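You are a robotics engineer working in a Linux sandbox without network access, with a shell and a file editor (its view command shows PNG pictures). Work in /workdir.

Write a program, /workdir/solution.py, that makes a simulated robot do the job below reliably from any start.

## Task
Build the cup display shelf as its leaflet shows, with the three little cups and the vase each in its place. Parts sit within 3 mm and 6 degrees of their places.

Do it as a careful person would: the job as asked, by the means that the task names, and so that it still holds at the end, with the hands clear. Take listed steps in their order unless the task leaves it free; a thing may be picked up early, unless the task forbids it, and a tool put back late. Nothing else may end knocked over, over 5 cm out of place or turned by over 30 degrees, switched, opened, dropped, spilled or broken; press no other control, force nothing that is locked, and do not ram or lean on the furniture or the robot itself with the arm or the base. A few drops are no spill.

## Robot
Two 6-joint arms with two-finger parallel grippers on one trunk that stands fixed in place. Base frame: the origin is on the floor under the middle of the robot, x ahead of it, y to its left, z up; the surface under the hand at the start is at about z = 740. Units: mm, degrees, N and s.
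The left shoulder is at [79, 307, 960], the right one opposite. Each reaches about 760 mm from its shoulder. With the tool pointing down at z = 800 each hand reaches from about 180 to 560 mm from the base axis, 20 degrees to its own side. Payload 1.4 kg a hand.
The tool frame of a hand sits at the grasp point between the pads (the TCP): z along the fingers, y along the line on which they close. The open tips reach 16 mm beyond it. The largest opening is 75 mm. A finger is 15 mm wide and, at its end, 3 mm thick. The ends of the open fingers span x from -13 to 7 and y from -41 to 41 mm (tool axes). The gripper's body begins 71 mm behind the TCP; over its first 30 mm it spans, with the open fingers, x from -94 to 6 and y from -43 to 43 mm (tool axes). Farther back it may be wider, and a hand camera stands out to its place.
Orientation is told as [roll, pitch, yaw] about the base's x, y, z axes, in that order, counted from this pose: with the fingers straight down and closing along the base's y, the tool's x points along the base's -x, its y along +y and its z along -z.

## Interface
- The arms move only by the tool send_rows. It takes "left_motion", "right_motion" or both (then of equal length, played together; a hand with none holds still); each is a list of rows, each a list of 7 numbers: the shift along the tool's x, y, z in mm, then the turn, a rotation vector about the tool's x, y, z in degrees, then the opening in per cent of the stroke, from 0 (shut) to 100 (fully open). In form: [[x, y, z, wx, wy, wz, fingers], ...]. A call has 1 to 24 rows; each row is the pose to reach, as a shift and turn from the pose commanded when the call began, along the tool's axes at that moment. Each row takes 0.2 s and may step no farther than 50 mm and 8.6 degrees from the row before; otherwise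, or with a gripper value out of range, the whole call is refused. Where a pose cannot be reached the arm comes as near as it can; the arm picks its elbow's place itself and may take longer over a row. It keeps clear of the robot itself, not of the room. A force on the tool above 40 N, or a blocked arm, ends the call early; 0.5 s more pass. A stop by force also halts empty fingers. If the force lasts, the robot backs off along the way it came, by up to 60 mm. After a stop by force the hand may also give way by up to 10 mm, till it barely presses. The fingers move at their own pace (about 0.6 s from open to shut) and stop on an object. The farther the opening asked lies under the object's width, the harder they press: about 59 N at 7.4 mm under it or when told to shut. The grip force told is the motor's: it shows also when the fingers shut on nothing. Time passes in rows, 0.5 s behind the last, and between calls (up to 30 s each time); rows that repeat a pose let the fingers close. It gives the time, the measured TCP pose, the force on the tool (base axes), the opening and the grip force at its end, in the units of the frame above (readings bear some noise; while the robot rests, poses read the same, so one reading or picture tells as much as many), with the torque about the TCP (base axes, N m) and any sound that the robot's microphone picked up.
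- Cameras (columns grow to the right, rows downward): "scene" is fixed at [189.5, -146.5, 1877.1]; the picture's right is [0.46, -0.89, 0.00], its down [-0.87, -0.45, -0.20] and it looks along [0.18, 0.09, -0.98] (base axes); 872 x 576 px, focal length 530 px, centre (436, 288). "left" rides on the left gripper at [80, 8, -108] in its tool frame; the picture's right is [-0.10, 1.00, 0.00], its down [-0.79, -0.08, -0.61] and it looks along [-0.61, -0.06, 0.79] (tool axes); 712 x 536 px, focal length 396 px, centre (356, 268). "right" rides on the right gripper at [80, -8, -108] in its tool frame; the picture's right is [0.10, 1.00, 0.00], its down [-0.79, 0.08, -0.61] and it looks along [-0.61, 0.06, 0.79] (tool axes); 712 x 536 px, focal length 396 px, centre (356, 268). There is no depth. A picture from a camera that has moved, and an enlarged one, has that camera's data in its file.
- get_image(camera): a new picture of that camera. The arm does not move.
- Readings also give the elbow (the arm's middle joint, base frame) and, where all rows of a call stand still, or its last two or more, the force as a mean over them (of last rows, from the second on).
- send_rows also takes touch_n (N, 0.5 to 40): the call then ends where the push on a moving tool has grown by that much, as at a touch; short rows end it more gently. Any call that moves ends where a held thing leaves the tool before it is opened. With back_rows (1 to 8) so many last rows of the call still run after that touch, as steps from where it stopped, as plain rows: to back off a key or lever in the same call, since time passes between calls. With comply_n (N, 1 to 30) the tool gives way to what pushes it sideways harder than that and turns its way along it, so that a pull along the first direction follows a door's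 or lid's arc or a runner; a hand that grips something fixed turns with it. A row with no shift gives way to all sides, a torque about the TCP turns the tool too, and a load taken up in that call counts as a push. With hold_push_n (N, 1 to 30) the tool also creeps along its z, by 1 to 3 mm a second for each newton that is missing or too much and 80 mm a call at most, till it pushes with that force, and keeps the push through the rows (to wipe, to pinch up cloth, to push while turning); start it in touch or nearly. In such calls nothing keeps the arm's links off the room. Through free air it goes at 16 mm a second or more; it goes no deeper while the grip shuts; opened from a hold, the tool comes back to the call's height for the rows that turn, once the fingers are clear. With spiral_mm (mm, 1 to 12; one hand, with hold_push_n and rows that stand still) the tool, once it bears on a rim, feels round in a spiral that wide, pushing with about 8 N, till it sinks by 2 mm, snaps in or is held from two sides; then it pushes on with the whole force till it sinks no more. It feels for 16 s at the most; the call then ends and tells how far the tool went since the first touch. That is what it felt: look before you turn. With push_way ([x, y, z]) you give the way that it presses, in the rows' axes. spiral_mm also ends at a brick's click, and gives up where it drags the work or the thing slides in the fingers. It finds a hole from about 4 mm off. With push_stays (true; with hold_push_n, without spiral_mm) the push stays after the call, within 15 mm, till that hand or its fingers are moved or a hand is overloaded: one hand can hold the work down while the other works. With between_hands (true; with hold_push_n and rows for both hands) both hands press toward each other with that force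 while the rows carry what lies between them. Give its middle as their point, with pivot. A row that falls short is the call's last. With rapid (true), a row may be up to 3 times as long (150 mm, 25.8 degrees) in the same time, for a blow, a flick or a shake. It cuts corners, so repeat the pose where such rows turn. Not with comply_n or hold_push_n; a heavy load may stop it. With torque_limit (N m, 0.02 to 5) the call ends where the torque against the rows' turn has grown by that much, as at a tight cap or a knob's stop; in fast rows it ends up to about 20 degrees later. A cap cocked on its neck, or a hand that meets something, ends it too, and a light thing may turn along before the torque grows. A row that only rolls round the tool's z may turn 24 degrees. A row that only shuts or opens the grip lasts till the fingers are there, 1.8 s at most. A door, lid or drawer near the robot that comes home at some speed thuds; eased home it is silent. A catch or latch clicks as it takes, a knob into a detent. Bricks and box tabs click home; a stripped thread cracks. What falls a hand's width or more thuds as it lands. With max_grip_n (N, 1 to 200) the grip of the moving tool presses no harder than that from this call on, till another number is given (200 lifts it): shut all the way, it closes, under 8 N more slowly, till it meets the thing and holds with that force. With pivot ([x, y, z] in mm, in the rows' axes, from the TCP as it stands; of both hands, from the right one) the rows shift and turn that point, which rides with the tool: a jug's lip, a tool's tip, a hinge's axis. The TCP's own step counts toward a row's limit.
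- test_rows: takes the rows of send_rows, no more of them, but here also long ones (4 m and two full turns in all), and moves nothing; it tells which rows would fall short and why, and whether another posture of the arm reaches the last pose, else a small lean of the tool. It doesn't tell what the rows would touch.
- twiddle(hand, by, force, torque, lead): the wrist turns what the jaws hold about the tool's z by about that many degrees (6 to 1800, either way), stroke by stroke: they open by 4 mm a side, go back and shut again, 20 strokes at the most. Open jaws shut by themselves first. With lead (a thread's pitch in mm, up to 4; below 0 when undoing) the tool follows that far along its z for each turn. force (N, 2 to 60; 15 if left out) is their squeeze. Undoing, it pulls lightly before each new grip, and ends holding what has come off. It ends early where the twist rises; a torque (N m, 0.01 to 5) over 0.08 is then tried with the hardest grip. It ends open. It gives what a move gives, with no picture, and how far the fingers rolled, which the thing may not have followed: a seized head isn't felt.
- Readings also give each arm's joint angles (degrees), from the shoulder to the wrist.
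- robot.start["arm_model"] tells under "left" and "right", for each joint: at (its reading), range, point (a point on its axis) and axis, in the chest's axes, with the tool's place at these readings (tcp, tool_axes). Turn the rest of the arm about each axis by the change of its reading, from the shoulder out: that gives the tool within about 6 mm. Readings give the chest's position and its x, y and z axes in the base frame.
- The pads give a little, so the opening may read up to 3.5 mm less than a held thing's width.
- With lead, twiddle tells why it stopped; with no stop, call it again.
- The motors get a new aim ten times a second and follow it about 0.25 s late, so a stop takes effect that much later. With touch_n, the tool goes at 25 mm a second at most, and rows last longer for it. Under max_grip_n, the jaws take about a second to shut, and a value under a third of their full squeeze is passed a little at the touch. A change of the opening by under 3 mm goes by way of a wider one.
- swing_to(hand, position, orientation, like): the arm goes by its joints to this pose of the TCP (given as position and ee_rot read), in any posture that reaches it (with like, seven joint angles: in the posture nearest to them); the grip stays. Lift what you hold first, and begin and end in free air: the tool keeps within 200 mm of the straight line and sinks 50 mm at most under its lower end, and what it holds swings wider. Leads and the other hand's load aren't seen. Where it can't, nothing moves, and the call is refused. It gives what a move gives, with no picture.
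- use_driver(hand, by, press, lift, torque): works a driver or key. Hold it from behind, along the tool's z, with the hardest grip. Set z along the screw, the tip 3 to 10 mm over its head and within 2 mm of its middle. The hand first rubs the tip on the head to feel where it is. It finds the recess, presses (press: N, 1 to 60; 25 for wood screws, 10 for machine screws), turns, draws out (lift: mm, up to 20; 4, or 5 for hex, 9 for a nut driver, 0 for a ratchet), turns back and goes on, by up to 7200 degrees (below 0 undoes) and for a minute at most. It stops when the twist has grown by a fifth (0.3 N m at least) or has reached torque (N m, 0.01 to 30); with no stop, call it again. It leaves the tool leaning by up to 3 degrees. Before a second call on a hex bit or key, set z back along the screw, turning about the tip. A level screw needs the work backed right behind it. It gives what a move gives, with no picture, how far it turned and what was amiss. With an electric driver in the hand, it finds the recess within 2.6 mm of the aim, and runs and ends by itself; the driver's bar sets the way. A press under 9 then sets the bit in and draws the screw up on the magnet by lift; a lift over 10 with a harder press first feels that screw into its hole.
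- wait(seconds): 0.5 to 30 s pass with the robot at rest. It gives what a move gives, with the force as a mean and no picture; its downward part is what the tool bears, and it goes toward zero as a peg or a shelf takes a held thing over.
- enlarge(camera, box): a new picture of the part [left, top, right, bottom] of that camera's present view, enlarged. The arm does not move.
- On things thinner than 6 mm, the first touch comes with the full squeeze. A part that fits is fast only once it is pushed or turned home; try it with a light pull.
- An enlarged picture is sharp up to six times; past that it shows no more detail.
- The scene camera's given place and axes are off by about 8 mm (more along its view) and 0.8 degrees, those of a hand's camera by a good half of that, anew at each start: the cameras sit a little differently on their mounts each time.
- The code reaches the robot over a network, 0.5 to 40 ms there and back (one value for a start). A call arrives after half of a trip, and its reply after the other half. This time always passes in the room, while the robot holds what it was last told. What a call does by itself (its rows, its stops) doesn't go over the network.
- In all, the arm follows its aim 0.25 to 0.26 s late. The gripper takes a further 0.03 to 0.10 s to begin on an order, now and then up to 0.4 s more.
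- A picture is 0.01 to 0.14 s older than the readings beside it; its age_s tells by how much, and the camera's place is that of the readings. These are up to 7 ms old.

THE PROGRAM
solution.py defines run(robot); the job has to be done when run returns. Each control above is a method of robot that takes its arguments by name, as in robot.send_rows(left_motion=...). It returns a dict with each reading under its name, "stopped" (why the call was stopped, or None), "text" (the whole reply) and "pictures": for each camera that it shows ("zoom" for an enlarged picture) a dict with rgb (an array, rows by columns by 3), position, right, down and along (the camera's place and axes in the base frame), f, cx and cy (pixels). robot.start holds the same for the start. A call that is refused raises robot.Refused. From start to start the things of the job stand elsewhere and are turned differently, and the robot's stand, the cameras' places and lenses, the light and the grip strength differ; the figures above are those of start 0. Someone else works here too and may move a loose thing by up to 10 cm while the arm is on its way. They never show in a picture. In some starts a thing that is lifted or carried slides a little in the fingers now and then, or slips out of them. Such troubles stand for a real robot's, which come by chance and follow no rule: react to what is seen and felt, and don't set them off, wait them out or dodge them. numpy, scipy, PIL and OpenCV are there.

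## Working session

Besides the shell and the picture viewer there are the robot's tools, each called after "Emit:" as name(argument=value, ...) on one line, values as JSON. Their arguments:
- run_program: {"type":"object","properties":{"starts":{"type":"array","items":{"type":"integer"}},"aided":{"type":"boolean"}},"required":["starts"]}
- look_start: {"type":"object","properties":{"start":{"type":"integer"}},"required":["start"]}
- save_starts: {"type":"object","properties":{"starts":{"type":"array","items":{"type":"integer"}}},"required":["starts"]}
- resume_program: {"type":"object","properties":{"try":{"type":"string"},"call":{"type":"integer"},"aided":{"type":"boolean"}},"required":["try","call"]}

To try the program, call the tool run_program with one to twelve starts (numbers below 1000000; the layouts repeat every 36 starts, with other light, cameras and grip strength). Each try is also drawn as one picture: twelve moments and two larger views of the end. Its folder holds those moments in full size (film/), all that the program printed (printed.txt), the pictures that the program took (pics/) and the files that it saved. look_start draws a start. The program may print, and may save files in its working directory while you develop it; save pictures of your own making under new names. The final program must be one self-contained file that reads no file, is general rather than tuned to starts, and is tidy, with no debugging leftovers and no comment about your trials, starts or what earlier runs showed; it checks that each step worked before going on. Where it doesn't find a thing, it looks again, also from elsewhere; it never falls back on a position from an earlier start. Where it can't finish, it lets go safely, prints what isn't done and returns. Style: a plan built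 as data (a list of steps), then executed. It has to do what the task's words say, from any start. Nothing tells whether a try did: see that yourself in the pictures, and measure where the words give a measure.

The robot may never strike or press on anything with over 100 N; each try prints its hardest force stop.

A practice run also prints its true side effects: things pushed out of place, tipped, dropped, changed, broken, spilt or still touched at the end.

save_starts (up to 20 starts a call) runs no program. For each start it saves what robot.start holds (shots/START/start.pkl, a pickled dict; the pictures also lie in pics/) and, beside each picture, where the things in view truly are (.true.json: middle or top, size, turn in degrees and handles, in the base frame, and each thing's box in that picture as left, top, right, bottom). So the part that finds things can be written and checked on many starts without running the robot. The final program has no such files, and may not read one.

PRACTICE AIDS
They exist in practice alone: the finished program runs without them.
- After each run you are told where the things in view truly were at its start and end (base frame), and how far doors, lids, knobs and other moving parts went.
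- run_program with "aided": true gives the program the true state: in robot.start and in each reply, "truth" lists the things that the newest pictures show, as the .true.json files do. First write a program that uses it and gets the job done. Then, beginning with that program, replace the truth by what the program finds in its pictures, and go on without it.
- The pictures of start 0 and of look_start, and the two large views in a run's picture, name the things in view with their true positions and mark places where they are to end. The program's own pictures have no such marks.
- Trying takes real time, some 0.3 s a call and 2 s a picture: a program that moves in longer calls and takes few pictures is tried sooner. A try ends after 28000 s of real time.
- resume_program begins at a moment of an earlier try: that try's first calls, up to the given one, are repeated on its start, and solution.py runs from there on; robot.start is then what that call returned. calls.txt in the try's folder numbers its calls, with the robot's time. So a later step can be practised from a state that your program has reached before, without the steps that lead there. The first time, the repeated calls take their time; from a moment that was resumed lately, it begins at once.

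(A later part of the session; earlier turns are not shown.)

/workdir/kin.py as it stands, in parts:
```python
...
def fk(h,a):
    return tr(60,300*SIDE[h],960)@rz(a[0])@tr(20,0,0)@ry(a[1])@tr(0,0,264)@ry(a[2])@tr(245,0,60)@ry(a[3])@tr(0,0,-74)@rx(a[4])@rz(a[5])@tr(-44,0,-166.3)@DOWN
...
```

```bash
cd /workdir; ls runs; cat > t8.py <<'EOF'
from kin import *
import pickle,glob
for f in sorted(glob.glob('runs/*/log.pkl'))[-2:]:
    L=pickle.load(open(f,'rb')); print(f)
    if 'target' not in L[0]: continue
    for tag in ('go','dither1','dither2','wait'):
        E=np.array([l['q']-l['target'] for l in L if l['tag']==tag]); P=np.array([(fk('right',l['q'])-fk('right',l['target']))[:3,3] for l in L if l['tag']==tag])
        print(tag,E.mean(0),E.std(0),P.mean(0),P.std(0))
    C=[l for l in L if l['tag']=='creep']
    for n in range(3):
        c=C[8*n:8*n+8]; s=np.sign(c[-1]['cmd'][0]-c[0]['target'])
        for j in (0,3,4,5): print(j,s[j],np.array([(l['q'][j]-c[0]['before'][j])*s[j] for l in c]),'lag',np.array([(l['cmd'][0][j]-l['q'][j])*s[j] for l in c]))
EOF
python3 t8.py
```

```text
001_start0
003_start3
004_start3
005_start3
006_start3
006_start8
007_start3
007_start4
runs/007_start3/log.pkl
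go [ 0.14 -0.35  0.4  -0.04  0.06  0.2 ] [0.19 1.14 1.   1.4  1.03 1.91] [-1.98 -0.02  0.45] [2.23 1.77 4.44]
dither1 [ 0.12 -0.14  0.29  0.01 -0.07 -0.07] [0.07 0.11 0.27 0.11 0.12 0.08] [-1.56 -0.11 -0.5 ] [1.01 0.53 1.48]
dither2 [ 0.06  0.14  0.29 -0.07 -0.08 -0.08] [0.09 0.13 0.05 0.09 0.09 0.06] [-1.25 -0.36 -2.22] [0.63 0.46 0.8 ]
wait [ 0.09 -0.    0.29 -0.03 -0.07 -0.07] [0.08 0.2  0.17 0.1  0.11 0.07] [-1.38 -0.22 -1.31] [0.81 0.49 1.44]
0 1.0 [0.12 0.35 0.43 0.6  0.62 0.82 1.11 1.11] lag [0.34 0.27 0.34 0.32 0.45 0.4  0.26 0.41]
3 1.0 [0.09 0.32 0.5  0.4  0.5  0.91 1.14 1.11] lag [0.46 0.38 0.35 0.6  0.65 0.39 0.31 0.49]
4 1.0 [0.07 0.07 0.26 0.29 0.71 0.74 0.75 1.21] lag [0.39 0.54 0.5  0.62 0.35 0.47 0.61 0.3 ]
5 1.0 [ 0.05 -0.02 -0.02  0.28  0.44  0.63  0.59  0.87] lag [0.45 0.67 0.82 0.67 0.65 0.61 0.8  0.67]
0 1.0 [0.06 0.1  0.21 0.49 0.46 0.55 0.77 0.9 ] lag [0.1  0.21 0.25 0.12 0.3  0.36 0.29 0.31]
3 1.0 [-0.09 -0.08  0.15  0.1   0.11  0.22  0.15  0.92] lag [0.46 0.6  0.52 0.72 0.86 0.9  1.13 0.5 ]
4 1.0 [0.15 0.14 0.13 0.12 0.62 0.58 0.61 0.83] lag [0.35 0.51 0.67 0.83 0.47 0.67 0.79 0.72]
5 -1.0 [-0.05 -0.01 -0.02  0.24  0.2   0.4   0.5   0.71] lag [0.46 0.56 0.72 0.62 0.8  0.76 0.81 0.75]
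0 -1.0 [0.19 0.19 0.2  0.49 0.68 0.72 0.74 1.06] lag [0.22 0.36 0.5  0.37 0.32 0.43 0.57 0.4 ]
3 1.0 [0.04 0.09 0.21 0.07 0.62 0.64 0.66 0.7 ] lag [0.45 0.55 0.57 0.87 0.46 0.59 0.73 0.84]
4 1.0 [0.18 0.18 0.16 0.59 0.76 0.76 0.76 1.17] lag [0.49 0.64 0.81 0.53 0.51 0.66 0.81 0.55]
5 1.0 [0.19 0.19 0.3  0.39 0.78 0.82 0.84 0.96] lag [0.49 0.64 0.67 0.74 0.49 0.6  0.74 0.77]
runs/007_start4/log.pkl
go [ 0.12 -0.2   0.3  -0.14  0.1   0.19] [0.21 1.15 0.99 1.49 1.2  1.87] [-1.5   0.59  0.06] [2.01 2.35 4.4 ]
dither1 [ 0.07 -0.19  0.49 -0.15  0.01 -0.05] [0.09 0.18 0.19 0.18 0.24 0.07] [-1.71 -0.15 -1.  ] [0.42 0.55 1.34]
dither2 [ 0.06  0.09  0.4  -0.17 -0.02 -0.09] [0.07 0.13 0.24 0.13 0.12 0.06] [-1.3  -0.21 -2.4 ] [0.67 0.32 0.51]
wait [ 0.08 -0.05  0.44 -0.17 -0.02 -0.07] [0.09 0.22 0.22 0.14 0.2  0.08] [-1.46 -0.12 -1.66] [0.57 0.51 1.24]
0 1.0 [0.11 0.15 0.27 0.48 0.51 0.7  0.89 1.06] lag [0.19 0.3  0.33 0.26 0.39 0.35 0.31 0.29]
3 1.0 [0.03 0.14 0.15 0.13 0.26 0.32 0.31 1.14] lag [0.44 0.48 0.63 0.79 0.82 0.91 1.06 0.39]
4 1.0 [0.12 0.18 0.2  0.23 0.64 0.67 0.68 0.9 ] lag [0.36 0.44 0.58 0.7  0.43 0.55 0.7  0.63]
5 1.0 [0.16 0.2  0.46 0.54 0.77 0.94 0.95 1.09] lag [0.52 0.63 0.52 0.59 0.51 0.49 0.63 0.63]
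0 1.0 [0.21 0.25 0.41 0.56 0.55 0.58 0.87 1.  ] lag [0.11 0.23 0.21 0.22 0.37 0.5  0.36 0.38]
3 1.0 [-0.06 -0.06  0.26  0.16  0.21  0.51  0.96  0.88] lag [0.56 0.71 0.55 0.8  0.9  0.74 0.45 0.68]
4 1.0 [-0.   -0.01  0.    0.    0.22  0.49  0.49  0.52] lag [0.2  0.36 0.5  0.65 0.57 0.46 0.61 0.73]
5 -1.0 [0.01 0.05 0.35 0.57 0.58 0.72 1.02 1.13] lag [0.48 0.59 0.45 0.38 0.52 0.52 0.37 0.42]
0 -1.0 [0.09 0.1  0.32 0.34 0.67 0.67 0.7  0.95] lag [0.29 0.43 0.36 0.49 0.31 0.47 0.58 0.49]
3 1.0 [0.04 0.02 0.63 0.55 0.45 0.44 0.54 1.09] lag [0.39 0.57 0.1  0.33 0.58 0.74 0.8  0.39]
4 1.0 [0.1  0.1  0.3  0.3  0.5  0.5  0.79 0.9 ] lag [0.4  0.55 0.5  0.65 0.6  0.75 0.61 0.65]
5 1.0 [0.19 0.4  0.42 0.44 0.57 0.77 1.1  1.25] lag [0.46 0.41 0.53 0.66 0.68 0.64 0.45 0.46]
```

```bash
cd /workdir; ls; cat kin.py
```

```text
__pycache__
kin.py
meas.py
mont.py
pics
runs
shots
solution.py
start0
t1.py
t2.py
t3.py
t4.py
t5.py
t6.py
t7.py
t8.py
tmp
v.py
import numpy as np
from scipy.spatial.transform import Rotation as Ro
np.set_printoptions(precision=2,suppress=True,linewidth=200)
def rx(a):
    c,s=np.cos(np.radians(a)),np.sin(np.radians(a)); T=np.eye(4); T[1:3,1:3]=[[c,-s],[s,c]]; return T
def ry(a):
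    c,s=np.cos(np.radians(a)),np.sin(np.radians(a)); T=np.eye(4); T[0,0]=T[2,2]=c; T[0,2]=s; T[2,0]=-s; return T
def rz(a):
    c,s=np.cos(np.radians(a)),np.sin(np.radians(a)); T=np.eye(4); T[:2,:2]=[[c,-s],[s,c]]; return T
def tr(x,y,z):
    T=np.eye(4); T[:3,3]=x,y,z; return T
DOWN=np.diag([-1.,1,-1,1])
SIDE={'left':1,'right':-1}
def inv(T):
    I=np.eye(4); I[:3,:3]=T[:3,:3].T; I[:3,3]=-T[:3,:3].T@T[:3,3]; return I
def fk(h,a):
    return tr(60,300*SIDE[h],960)@rz(a[0])@tr(20,0,0)@ry(a[1])@tr(0,0,264)@ry(a[2])@tr(245,0,60)@ry(a[3])@tr(0,0,-74)@rx(a[4])@rz(a[5])@tr(-44,0,-166.3)@DOWN
def ik(h,T):
    W=T[:3,3]-166.3*T[:3,2]-44*T[:3,0]-[60,300*SIDE[h],960]
    a1=np.degrees(np.arctan2(W[1],W[0]))
    R=(rz(-a1)@T@DOWN)[:3,:3]
    phi,a5,a6=Ro.from_matrix(R).as_euler('YXZ',degrees=True)
    r=np.hypot(W[0],W[1])-20+74*np.sin(np.radians(phi)); z=W[2]+74*np.cos(np.radians(phi))
    d=np.hypot(r,z); L1,L2=264,np.hypot(245,60)
    c=(L1*L1+d*d-L2*L2)/(2*L1*d)
    if abs(c)>1: return None
    a2=np.degrees(np.arctan2(r,z)-np.arccos(c))
    a3=np.degrees(np.pi-np.arccos((L1*L1+L2*L2-d*d)/(2*L1*L2))-np.arctan2(245,60))
    return np.array([a1,a2,a3,phi-a2-a3,a5,a6])
def read_pose(r,h):
    T=np.eye(4); T[:3,:3]=Ro.from_euler('xyz',r[h+'_ee_rot'],degrees=True).as_matrix(); T=T@DOWN; T[:3,3]=r[h+'_position']; return T
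def read_q(r,h):
    q=r[h+'_joint angles']; s=SIDE[h]
    return np.array([-s*q[0],q[1],q[3]-90,q[4]-90,s*(q[5]-90),s*q[6]])
def cam_pose(p):
    T=np.eye(4); R=np.array([p['right'],p['down'],p['along']]).T; U,_,V=np.linalg.svd(R); T[:3,:3]=U@V; T[:3,3]=p['position']; return T
def delta(A,B):
    D=inv(A)@B
    return np.r_[D[:3,3],Ro.from_matrix(D[:3,:3]).as_rotvec(degrees=True)]
def twist(v):
    T=np.eye(4); T[:3,:3]=Ro.from_rotvec(v[3:],degrees=True).as_matrix(); T[:3,3]=v[:3]; return T
class Arm:
    def __init__(s,robot,h):
        s.robot=robot; s.h=h; s.r=robot.start; s.cmd=read_pose(s.r,h); s.g=100
    def rows(s,Ts,g=None,**kw):
        if g is not None: s.g=g
        for i in range(0,len(Ts),24):
            ch=Ts[i:i+24]
            s.r=s.robot.send_rows(**{s.h+'_motion':[[*map(float,delta(s.cmd,T)),s.g] for T in ch]},**kw)
            s.cmd=ch[-1]
            if s.r['stopped']: print('STOP',s.r['stopped'])
        return s.r
    def goq(s,a,g=None,step=35,hold=1):
        a0=ik(s.h,s.cmd); n=1
        while True:
            Ts=[fk(s.h,a0+(a-a0)*(k/n)) for k in range(n+1)]
            D=np.array([delta(A,B) for A,B in zip(Ts,Ts[1:])])
            if np.linalg.norm(D[:,:3],axis=1).max()<step and np.linalg.norm(D[:,3:],axis=1).max()<8: break
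            n+=1
        return s.rows(Ts[1:]+Ts[-1:]*hold,g)
    def go(s,T,**kw): return s.goq(ik(s.h,T),**kw)
    def q(s): return ik(s.h,read_pose(s.r,s.h))
def tool(x,y,z,yaw=0,tilt=0,side=0):
    return tr(x,y,z)@rz(yaw)@ry(-tilt)@rx(side)@DOWN
```

```bash
cd /workdir; cat meas.py; cat mont.py v.py; cat shots/0/pics/000_scene.true.json | head -c 5000
```

```text
"""offline measuring tools: parametric edge models fitted to many pictures"""
from kin import *
import cv2, pickle
from scipy.optimize import least_squares
from scipy.ndimage import map_coordinates
def proj(p,C,X):
    Y=(X-C[:3,3])@C[:3,:3]
    return Y[...,:2]/Y[...,2:]*p['f']+[p['cx']-OFF,p['cy']-OFF]
OFF=0.5
def back(p,C,uv,z):
    d=np.c_[(np.atleast_2d(uv)-[p['cx']-OFF,p['cy']-OFF])/p['f'],np.ones(len(np.atleast_2d(uv)))]@C[:3,:3].T
    return C[:3,3]+d*((z-C[2,3])/d[:,2])[:,None]
def feat(p):
    if 'F' not in p:
        l=np.sqrt(p['rgb'].astype(np.float32)+8)
        Y=l@np.float32([.3,.5,.2])
        p['F']=np.dstack([Y,1.5*(l[...,0]-l[...,2]),1.5*(l[...,0]-l[...,1])]).astype(np.float32)
    return p['F']
def search(p,uv,n,R):
    F=feat(p); s=np.arange(-R-2,R+2.01,0.5); t=np.c_[-n[:,1],n[:,0]]
    prof=0
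    for k in (-2,-1,0,1,2):
        g=(uv[:,None]+n[:,None]*s[None,:,None]+t[:,None]*k).astype(np.float32)
        prof=prof+cv2.remap(F,g[...,0],g[...,1],cv2.INTER_CUBIC,borderMode=cv2.BORDER_REPLICATE)/5
    G=np.linalg.norm(prof[:,3:]-prof[:,:-3],axis=2); s=(s[3:]+s[:-3])/2
    pk=(G[:,1:-1]>=G[:,:-2])&(G[:,1:-1]>G[:,2:])
    sc=np.where(pk,G[:,1:-1]*np.exp(-0.5*(s[1:-1]/(R*0.7))**2),0); i=sc.argmax(1)+1; a=np.arange(len(i))
    l,c,r=G[a,i-1],G[a,i],G[a,i+1]
    return s[i]+0.25*(l-r)/np.minimum(l-2*c+r,-1e-6), np.where(sc.max(1)>0,c,0)
def ortho(p,C,T,xr,yr,res):
    xs=np.arange(xr[0],xr[1],res); ys=np.arange(yr[1],yr[0],-res)
    X=np.stack([*np.meshgrid(xs,ys),np.zeros((len(ys),len(xs)))],-1)@T[:3,:3].T+T[:3,3]
    g=proj(p,C,X).astype(np.float32)
    return cv2.remap(p['rgb'],g[...,0],g[...,1],cv2.INTER_CUBIC)
def slab(L,W,H,slots,sw,sl,e=0.15):
    """segments (a,b,n1,n2); origin at the top's middle"""
    S=[];ez=np.array([0,0,1.])
    def ring(cx,hx,hy,z,out,nz):
        c=[(cx-hx,-hy),(cx+hx,-hy),(cx+hx,hy),(cx-hx,hy)]; ns=[(0,-1,0),(1,0,0),(0,1,0),(-1,0,0)]
        for i in range(4): S.append([(*c[i],z),(*c[(i+1)%4],z),nz,np.array(ns[i])*out if out>0 else nz])
    ring(0,L/2-e,W/2-e,-e,1,ez); ring(0,L/2-e,W/2-e,-H+e,1,-ez)
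    for x in slots: ring(x,sw/2,sl/2,0,-1,ez)
    return np.array(S,float)
def samples(p,C,S,step=6):
    idx=[];ts=[]
    for i,(a,b,n1,n2) in enumerate(S):
        v=C[:3,3]-(a+b)/2; v/=np.linalg.norm(v)
        if max(v@n1,v@n2)<0.08: continue
        Y=(np.array([a,b])-C[:3,3])@C[:3,2]
        if Y.min()<20: continue
        l=np.linalg.norm(np.diff(proj(p,C,np.array([a,b])),axis=0))
        if l<8: continue
        n=max(int(l/step),2); m=3.5/l
        for t in np.linspace(m,1-m,n): idx.append(i); ts.append(t)
    return np.array(idx,int),np.array(ts)
def assoc(p,C,S,R,mask=None):
    i,t=samples(p,C,S)
    X=S[i,0]+t[:,None]*(S[i,1]-S[i,0]); uv=proj(p,C,X); d=proj(p,C,X+(S[i,1]-S[i,0])*1e-3)-uv; d/=np.linalg.norm(d,axis=1)[:,None]
    n=np.c_[-d[:,1],d[:,0]]; h,w=p['rgb'].shape[:2]
    ok=(uv[:,0]>4)&(uv[:,0]<w-5)&(uv[:,1]>4)&(uv[:,1]<h-5)
    if mask is not None: ok[ok]&=~mask[uv[ok,1].astype(int),uv[ok,0].astype(int)]
    i,t,uv,n=i[ok],t[ok],uv[ok],n[ok]
    if not len(i): return i,t,uv,n
    s,g=search(p,uv,n,R); ok=g>0.35
    return i[ok],t[ok],(uv+n*s[:,None])[ok],n[ok]
def resid(p,C,S,A):
    i,t,u,n=A
    return ((proj(p,C,S[i,0]+t[:,None]*(S[i,1]-S[i,0]))-u)*n).sum(1)
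def fitcam(p,C,S,mask=None,Rs=(12,8,5,3,2,2)):
    for R in Rs:
        A=assoc(p,C,S,R,mask)
        f=lambda v:np.r_[resid(p,C@twist(v),S,A),v*1e-3]
        C=C@twist(least_squares(f,np.zeros(6),loss='cauchy',f_scale=R/5).x)
    r=resid(p,C,S,A)
    return C,np.median(np.abs(r)),(np.abs(r)<1).mean(),len(r)
def draw(p,C,S,img=None,col=(0,255,0)):
    img=p['rgb'].copy() if img is None else img
    i,t=samples(p,C,S,4)
    for u in proj(p,C,S[i,0]+t[:,None]*(S[i,1]-S[i,0])):
        if 0<=u[0]<img.shape[1]-1 and 0<=u[1]<img.shape[0]-1: img[int(round(u[1])),int(round(u[0]))]=col
    return img
def coarse(p,C,S,mask=None,rng=48):
    """image shift and spin that lay the edges on strong gradients"""
    F=cv2.GaussianBlur(feat(p),(0,0),2.0); gx=cv2.Sobel(F,-1,1,0)/8; gy=cv2.Sobel(F,-1,0,1)/8
    if mask is not None: gx[mask]=0; gy[mask]=0
    best=(-1,None);h,w=F.shape[:2]
    for a in np.arange(-rng,rng+1,3)/p['f']*57.3:
      for b in np.arange(-rng,rng+1,3)/p['f']*57.3:
        for c in (-4,-2,0,2,4):
            if best[1] is None:
                i,t=samples(p,C,S,12); X=S[i,0]+t[:,None]*(S[i,1]-S[i,0]); uv=proj(p,C,X); d=proj(p,C,X+(S[i,1]-S[i,0])*1e-3)-uv; d/=np.linalg.norm(d,axis=1)[:,None]
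            D=C@twist([0,0,0,a,b,c]); u=proj(p,D,X).round().astype(int); ok=(u[:,0]>=0)&(u[:,0]<w)&(u[:,1]>=0)&(u[:,1]<h); u=u[ok]
            s=np.minimum(np.linalg.norm(gx[u[:,1],u[:,0]]*d[ok,1:]-gy[u[:,1],u[:,0]]*d[ok,:1],axis=1),0.4).sum()
            if s>best[0]: best=(s,D)
    return best[1]
def gmask(p):
    a=cv2.GaussianBlur(p['rgb'],(0,0),1.2).astype(int)
    m=((a.max(2)<100)&(a[...,0]-a[...,2]<6)).astype(np.uint8)
    n,lab=cv2.connectedComponents(cv2.morphologyEx(m,cv2.MORPH_OPEN,np.ones((3,3))))
    m=np.isin(lab,np.unique(lab[-30:,250:450]))&(lab>0)
    return cv2.dilate(m.astype(np.uint8),np.ones((9,9)))>0
def fitcam(p,C,S,mask=None,Rs=(12,8,5,3,2,2),C0=None,sig=(8,3)):
    C0=C if C0 is None else C0
    for R in Rs:
        A=assoc(p,C,S,R,mask)
        f=lambda v:np.r_[resid(p,C@twist(v),S,A),delta(C0,C@twist(v))/np.repeat(sig,3)*R/3]
        n=len(A[0])
        def loss(z):
            o=np.array([np.log1p(z),1/(1+z),-1/(1+z)**2]); o[0,n:]=z[n:]; o[1,n:]=1; o[2,n:]=0; return o
        C=C@twist(least_squares(f,np.zeros(6),loss=loss,f_scale=R/4).x)
    r=resid(p,C,S,A)
    return C,round(float(np.median(np.abs(r))),2),round(float((np.abs(r)<1).mean()),2),len(r)
def fitdims(pics,Cs,model,x0,masks,Rs=(3,2,2),sx=5):
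    x=np.array(x0,float); Cs=list(Cs)
    for R in Rs:
        As=[assoc(p,C,model(x),R,m) for p,C,m in zip(pics,Cs,masks)]
        def f(v):
            S=model(v[:len(x)])
            return np.concatenate([resid(p,C@twist(w),S,A) for p,C,A,w in zip(pics,Cs,As,v[len(x):].reshape(-1,6))]+[v[len(x):]*0.02,(v[:len(x)]-x0)/sx*0.3])
        o=least_squares(f,np.r_[x,np.zeros(6*len(Cs))],loss='cauchy',f_scale=0.3)
        x=o.x[:len(x)]; Cs=[C@twist(w) for C,w in zip(Cs,o.x[len(x):].reshape(-1,6))]
        print(x,np.median(np.abs(o.fun)))
    return x,Cs
import sys
from PIL import Image, ImageDraw
def mont(files, out, cols=2, scale=1.0, labels=None):
    ims=[Image.open(f).convert('RGB') if isinstance(f,str) else Image.fromarray(f) for f in files]
    w=max(i.width for i in ims); h=max(i.height for i in ims)
    w=int(w*scale);h=int(h*scale)
    rows=(len(ims)+cols-1)//cols
    M=Image.new('RGB',(w*cols,h*rows))
    for k,i in enumerate(ims):
        i=i.resize((int(i.width*scale),int(i.height*scale)),Image.LANCZOS)
        if labels: ImageDraw.Draw(i).text((4,4),str(labels[k]),fill=(255,0,0))
        M.paste(i,((k%cols)*w,(k//cols)*h))
    M.save(out)
if __name__=='__main__':
    mont(sys.argv[4:],sys.argv[1],int(sys.argv[2]),float(sys.argv[3]),[f[-30:] for f in sys.argv[4:]])
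import pickle,sys
from mont import mont
L=pickle.load(open(sys.argv[1],'rb'))
idx=[int(i) for i in sys.argv[4:]]
mont([L[i]['pic']['rgb'] for i in idx],'tmp/v.png',int(sys.argv[2]),float(sys.argv[3]),[f"{i} {L[i]['tag']}" for i in idx])
{"time_s": 0.0, "things": [{"name": "shelf plinth", "centre": [469.0, -117.0, 751.0], "size": [280.0, 88.0, 22.0], "yaw": -101.0, "tilt": 0, "foot_top_z": [740.0, 762.0], "box": [421, 224, 532, 324]}, {"name": "short upright", "centre": [391.0, 254.0, 783.0], "size": [12.0, 56.0, 77.0], "yaw": -69.0, "tilt": 0, "foot_top_z": [745.0, 822.0], "box": [308, 213, 323, 246]}, {"name": "short upright", "centre": [409.0, 207.0, 783.0], "size": [12.0, 56.0, 77.0], "yaw": -69.0, "tilt": 0, "foot_top_z": [745.0, 822.0], "box": [332, 216, 345, 248]}, {"name": "tall upright", "centre": [466.0, 282.0, 817.0], "size": [12.0, 56.0, 144.0], "yaw": -69.0, "tilt": 0, "foot_top_z": [745.0, 889.0], "box": [307, 165, 329, 212]}, {"name": "short upright", "centre": [502.0, 189.0, 783.0], "size": [12.0, 56.0, 77.0], "yaw": -69.0, "tilt": 0, "foot_top_z": [745.0, 822.0], "box": [360, 183, 372, 216]}, {"name": "tall upright", "centre": [484.0, 236.0, 817.0], "size": [12.0, 56.0, 144.0], "yaw": -69.0, "tilt": 0, "foot_top_z": [745.0, 889.0], "box": [331, 168, 350, 214]}, {"name": "short upright", "centre": [519.0, 142.0, 783.0], "size": [12.0, 56.0, 77.0], "yaw": -69.0, "tilt": 0, "foot_top_z": [745.0, 822.0], "box": [383, 186, 394, 219]}, {"name": "four-slot board", "centre": [598.0, -53.0, 746.0], "size": [165.0, 56.0, 12.0], "yaw": -93.0, "tilt": 0, "foot_top_z": [740.0, 752.0], "box": [445, 188, 521, 245]}, {"name": "three-slot board", "centre": [322.0, -120.0, 746.0], "size": [150.0, 56.0, 12.0], "yaw": -97.0, "tilt": 0, "foot_top_z": [740.0, 752.0], "box": [418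, 309, 490, 369]}, {"name": "long top board", "centre": [380.0, -438.0, 746.0], "size": [219.0, 56.0, 12.0], "yaw": 84.0, "tilt": 0, "foot_top_z": [740.0, 752.0], "box": [569, 353, 652, 424]}, {"name": "end crest", "centre": [454.0, 368.0, 760.0], "size": [12.0, 56.0, 40.0], "yaw": 132.0, "tilt": 0, "foot_top_z": [740.0, 780.0], "box": [282, 175, 294, 200]}, {"name": "end crest", "centre": [349.0, 30.0, 760.0], "size": [12.0, 56.0, 40.0], "yaw": -123.0, "tilt": 0, "foot_top_z": [740.0, 780.0], "box": [386, 286, 411, 304]}, {"name": "thimble cup", "centre": [286.0, -248.0, 756.0], "size": [46.0, 44.0, 32.0], "yaw": -85.0, "tilt": 0, "foot_top_z": [740.0, 772.0], "box": [490, 370, 512, 392]}, {"name": "little vase", "centre": [526.0, -457.0, 781.0], "size": [42.0, 42.0, 82.0], "yaw": 121.0, "tilt": 0, "foot_top_z": [740.0, 822.0], "box": [627, 315, 654, 336]}, {"name": "thimble cup", "centre": [604.0, -481.0, 756.0], "size": [46.0, 44.0, 32.0], "yaw": 176.0, "tilt": 0, "foot_top_z": [740.0, 772.0], "box": [651, 287, 675, 309]}, {"name": "thimble cup", "centre": [551.0, -343.0, 756.0], "size": [46.0, 44.0, 32.0], "yaw": 178.0, "tilt": 0, "foot_top_z": [740.0, 772.0], "box": [582, 280, 606, 302]}]}
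```

View /workdir/start0/pics/000_scene.png

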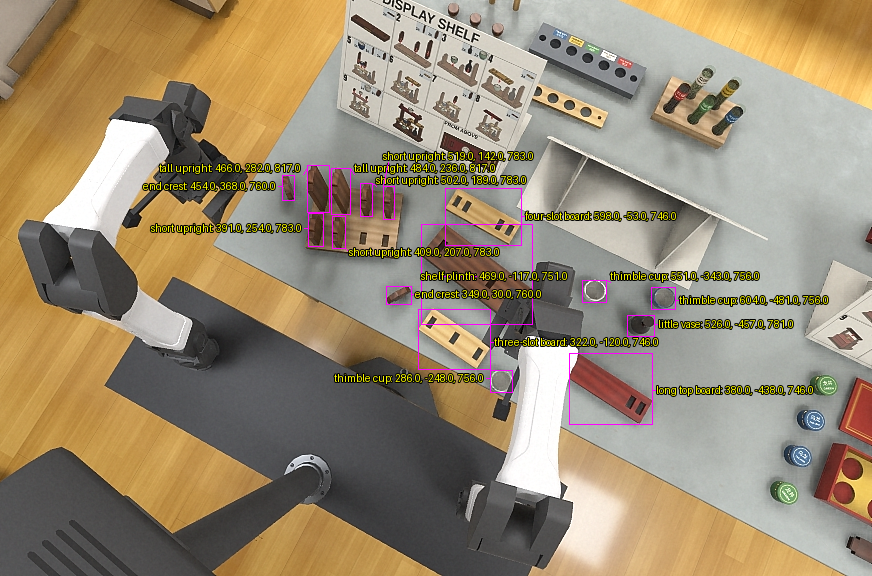

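```bash
cd /workdir; ls runs runs/*/ | head -80; python mont.py tmp/m.png 3 0.75 shots/{1,2,3,4,5,6}/pics/000_scene.png; ls shots/1/pics
```

```text
runs:
001_start0
003_start3
004_start3
005_start3
006_start3
006_start8
007_start3
007_start4

runs/001_start0/:
calls.txt
film
film.png
pics
printed.txt
solution.py

runs/003_start3/:
calls.txt
film
film.png
pics
printed.txt
solution.py

runs/004_start3/:
calls.txt
film
film.png
log.pkl
pics
printed.txt
solution.py

runs/005_start3/:
calls.txt
film
film.png
log.pkl
pics
printed.txt
solution.py

runs/006_start3/:
calls.txt
film
film.png
log.pkl
pics
printed.txt
solution.py

runs/006_start8/:
calls.txt
film
film.png
log.pkl
pics
printed.txt
solution.py

runs/007_start3/:
calls.txt
film
film.png
log.pkl
pics
printed.txt
solution.py

runs/007_start4/:
calls.txt
film
film.png
log.pkl
pics
printed.txt
solution.py
000_left.json
000_left.png
000_left.true.json
000_right.json
000_right.png
000_right.true.json
000_scene.json
000_scene.png
000_scene.true.json
```

View /workdir/tmp/m.png

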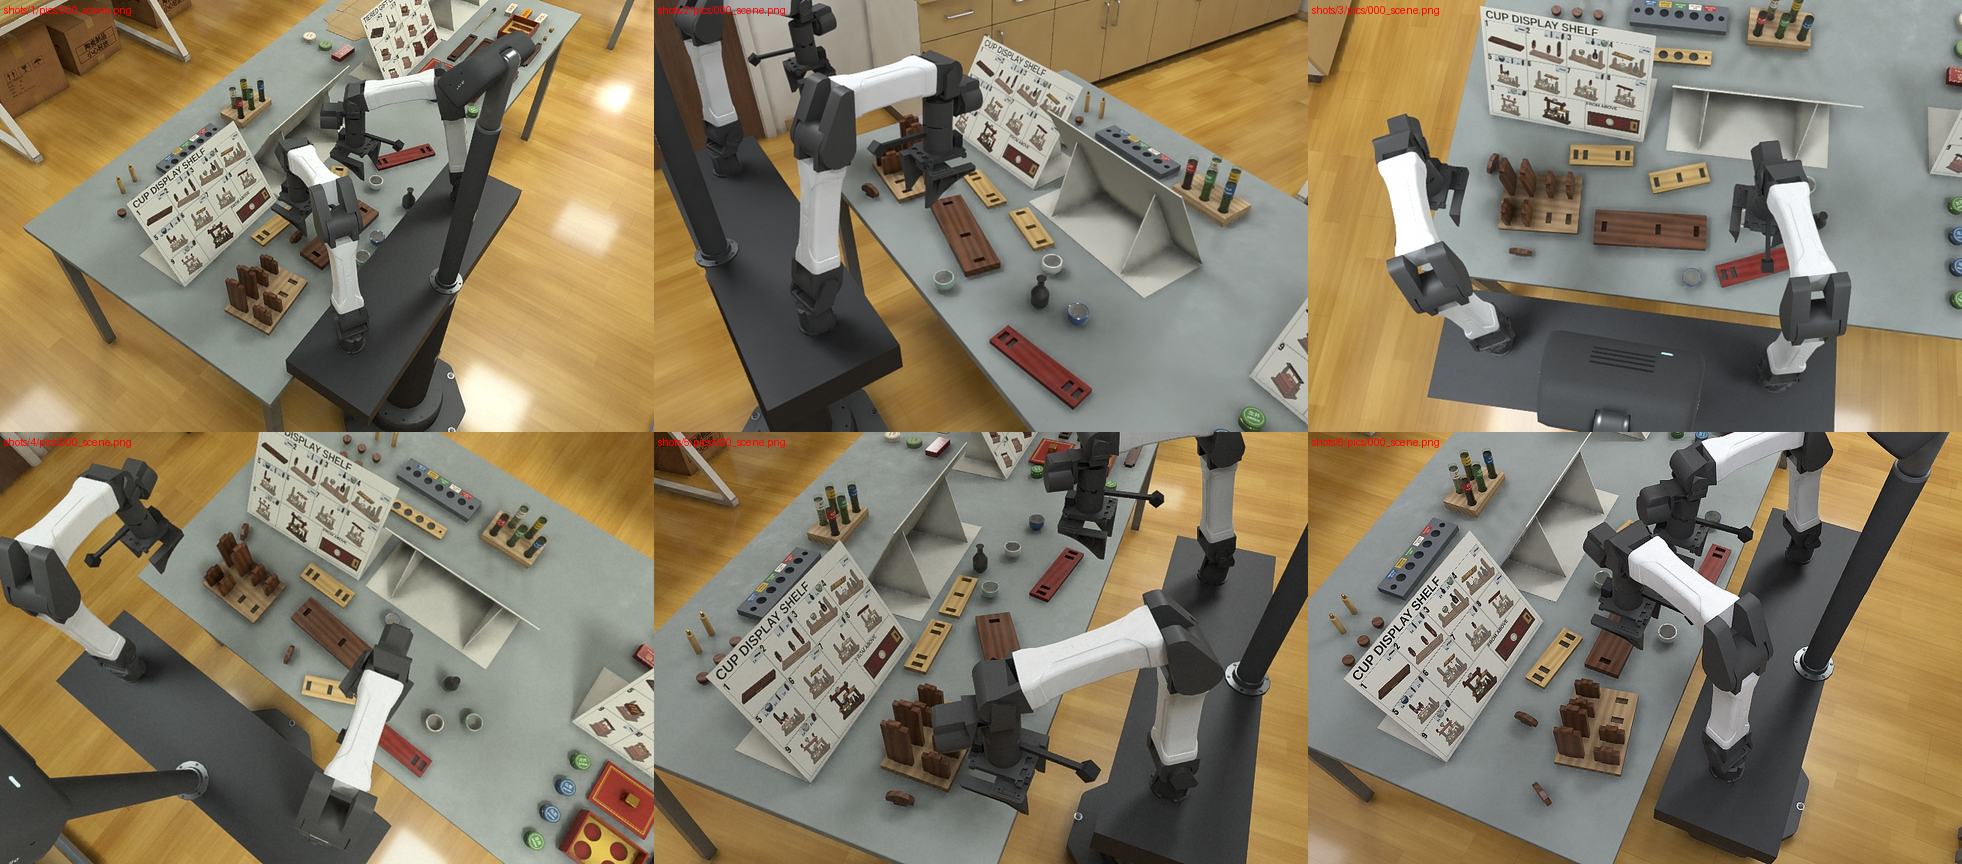

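```bash
cd /workdir; python - <<'E'
import pickle
for f in ['runs/004_start3/log.pkl','runs/005_start3/log.pkl','runs/006_start3/log.pkl','runs/006_start8/log.pkl']:
    L=pickle.load(open(f,'rb'))
    print(f,len(L),[(i,l['h'][0],l['tag']) for i,l in enumerate(L)])
print(L[0].keys(),L[0]['pic'].keys(), L[0]['last'].keys())
print(L[0]['last']['text'])
E
python v.py runs/004_start3/log.pkl 3 0.9 0 3 6 9 18 24 28 32 38
```

```text
runs/004_start3/log.pkl 42 [(0, 'r', 'pl 0 0 300'), (1, 'r', 'pl 0 0 250'), (2, 'r', 'pl 45 0 280'), (3, 'r', 'pl 90 0 280'), (4, 'r', 'pl 120 0 280'), (5, 'r', 'pl 45 20 280'), (6, 'r', 'pl 0 20 300'), (7, 'r', 'pl -30 0 280'), (8, 'r', 'pl 70 30 300'), (9, 'r', 'pl 0 0 300'), (10, 'r', 'zoom'), (11, 'r', 'grip 100'), (12, 'r', 'grip 75'), (13, 'r', 'grip 50'), (14, 'r', 'grip 25'), (15, 'r', 'grip 0'), (16, 'r', 'ob [530, -53, 752]'), (17, 'r', 'ob [327, -277, 752]'), (18, 'r', 'ob [327, -277, 752]'), (19, 'r', 'ob [448, -403, 780]'), (20, 'r', 'ob [448, -403, 780]'), (21, 'r', 'ob [434, -226, 760]'), (22, 'r', 'zoom'), (23, 'l', 'ob [420, 290, 800]'), (24, 'l', 'ob [420, 290, 800]'), (25, 'l', 'ob [420, 290, 800]'), (26, 'l', 'zoom'), (27, 'l', 'ob [420, 290, 800]'), (28, 'l', 'ob [420, 290, 800]'), (29, 'l', 'ob [567, 155, 752]'), (30, 'l', 'zoom'), (31, 'l', 'ob [282, 316, 760]'), (32, 'l', 'zoom'), (33, 'l', 'ob [282, 316, 760]'), (34, 'l', 'zoom'), (35, 'l', 'ob [507, 431, 760]'), (36, 'l', 'zoom'), (37, 'l', 'ob [381, 20, 762]'), (38, 'l', 'ob [381, 20, 762]'), (39, 'l', 'zoom'), (40, 'l', 'ob [381, 20, 762]'), (41, 's', 'scene')]
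runs/005_start3/log.pkl 18 [(0, 'l', 'spec'), (1, 'l', 'spec'), (2, 'l', 'spec'), (3, 'l', 'spec'), (4, 'l', 'spec'), (5, 's', 'scene'), (6, 'r', 'hyst 0 1'), (7, 'r', 'hyst 0 -1'), (8, 'r', 'hyst 1 1'), (9, 'r', 'hyst 1 -1'), (10, 'r', 'hyst 2 1'), (11, 'r', 'hyst 2 -1'), (12, 'r', 'hyst 3 1'), (13, 'r', 'hyst 3 -1'), (14, 'r', 'hyst 4 1'), (15, 'r', 'hyst 4 -1'), (16, 'r', 'hyst 5 1'), (17, 'r', 'hyst 5 -1')]
runs/006_start3/log.pkl 10 [(0, 's', 'leaf'), (1, 's', 'leaf'), (2, 's', 'leaf'), (3, 's', 'leaf'), (4, 's', 'leaf'), (5, 'l', 'leaf'), (6, 'l', 'leaf'), (7, 'l', 'leaf'), (8, 'r', 'vase'), (9, 'r', 'vase')]
runs/006_start8/log.pkl 5 [(0, 's', 'g0'), (1, 's', 'g-90'), (2, 's', 'g60'), (3, 's', 'crest'), (4, 's', 'rack')]
dict_keys(['h', 'tag', 'box', 'pic', 'r', 'last', 'cmd']) dict_keys(['position', 'right', 'down', 'along', 'f', 'cx', 'cy', 'age_s', 'rgb']) dict_keys(['stopped', 'text', 'time', 'left_position', 'left_ee_rot', 'left_wrist_force', 'left_mean force', 'left_moment', 'left_grip_width', 'left_gripper_force', 'left_joint angles', 'left_elbow', 'right_position', 'right_ee_rot', 'right_wrist_force', 'right_mean force', 'right_moment', 'right_grip_width', 'right_gripper_force', 'right_joint angles', 'right_elbow', "left joints allow a turn about the tool's z of", 'chest position', 'chest axes'])
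time: 2.4
left_position: [328.8, 249.9, 981.5]
left_ee_rot: [-0.2, -0.2, -0.5]
left_wrist_force: [-5.0, 0.3, -3.5]
left_mean force: [-5.18, 0.77, -2.78]
left_moment: [-0.03, -0.07, -0.07]
left_grip_width: 75.0
left_gripper_force: 0.0
left_joint angles: [9.1, 9.5, 0.0, 93.9, 76.4, 89.8, 8.6]
left_elbow: [122.9, 289.9, 1220.0]
right_position: [324.9, -222.7, 960.7]
right_ee_rot: [0.6, 0.1, 0.4]
right_wrist_force: [-0.5, -0.5, -0.6]
right_mean force: [0.04, 0.05, -0.02]
right_moment: [-0.01, 0.0, -0.02]
right_grip_width: 75.0
right_gripper_force: 0.0
right_joint angles: [13.8, 10.2, 0.0, 97.9, 71.9, 89.4, 13.4]
right_elbow: [125.0, -284.0, 1220.3]
left joints allow a turn about the tool's z of: [130.0, -110.0]
chest position: [-0.1, -0.1, 959.9]
chest axes: [[1.0, 0.0, 0.0], [0.0, 1.0, 0.0], [0.0, 0.0, 1.0]]
```

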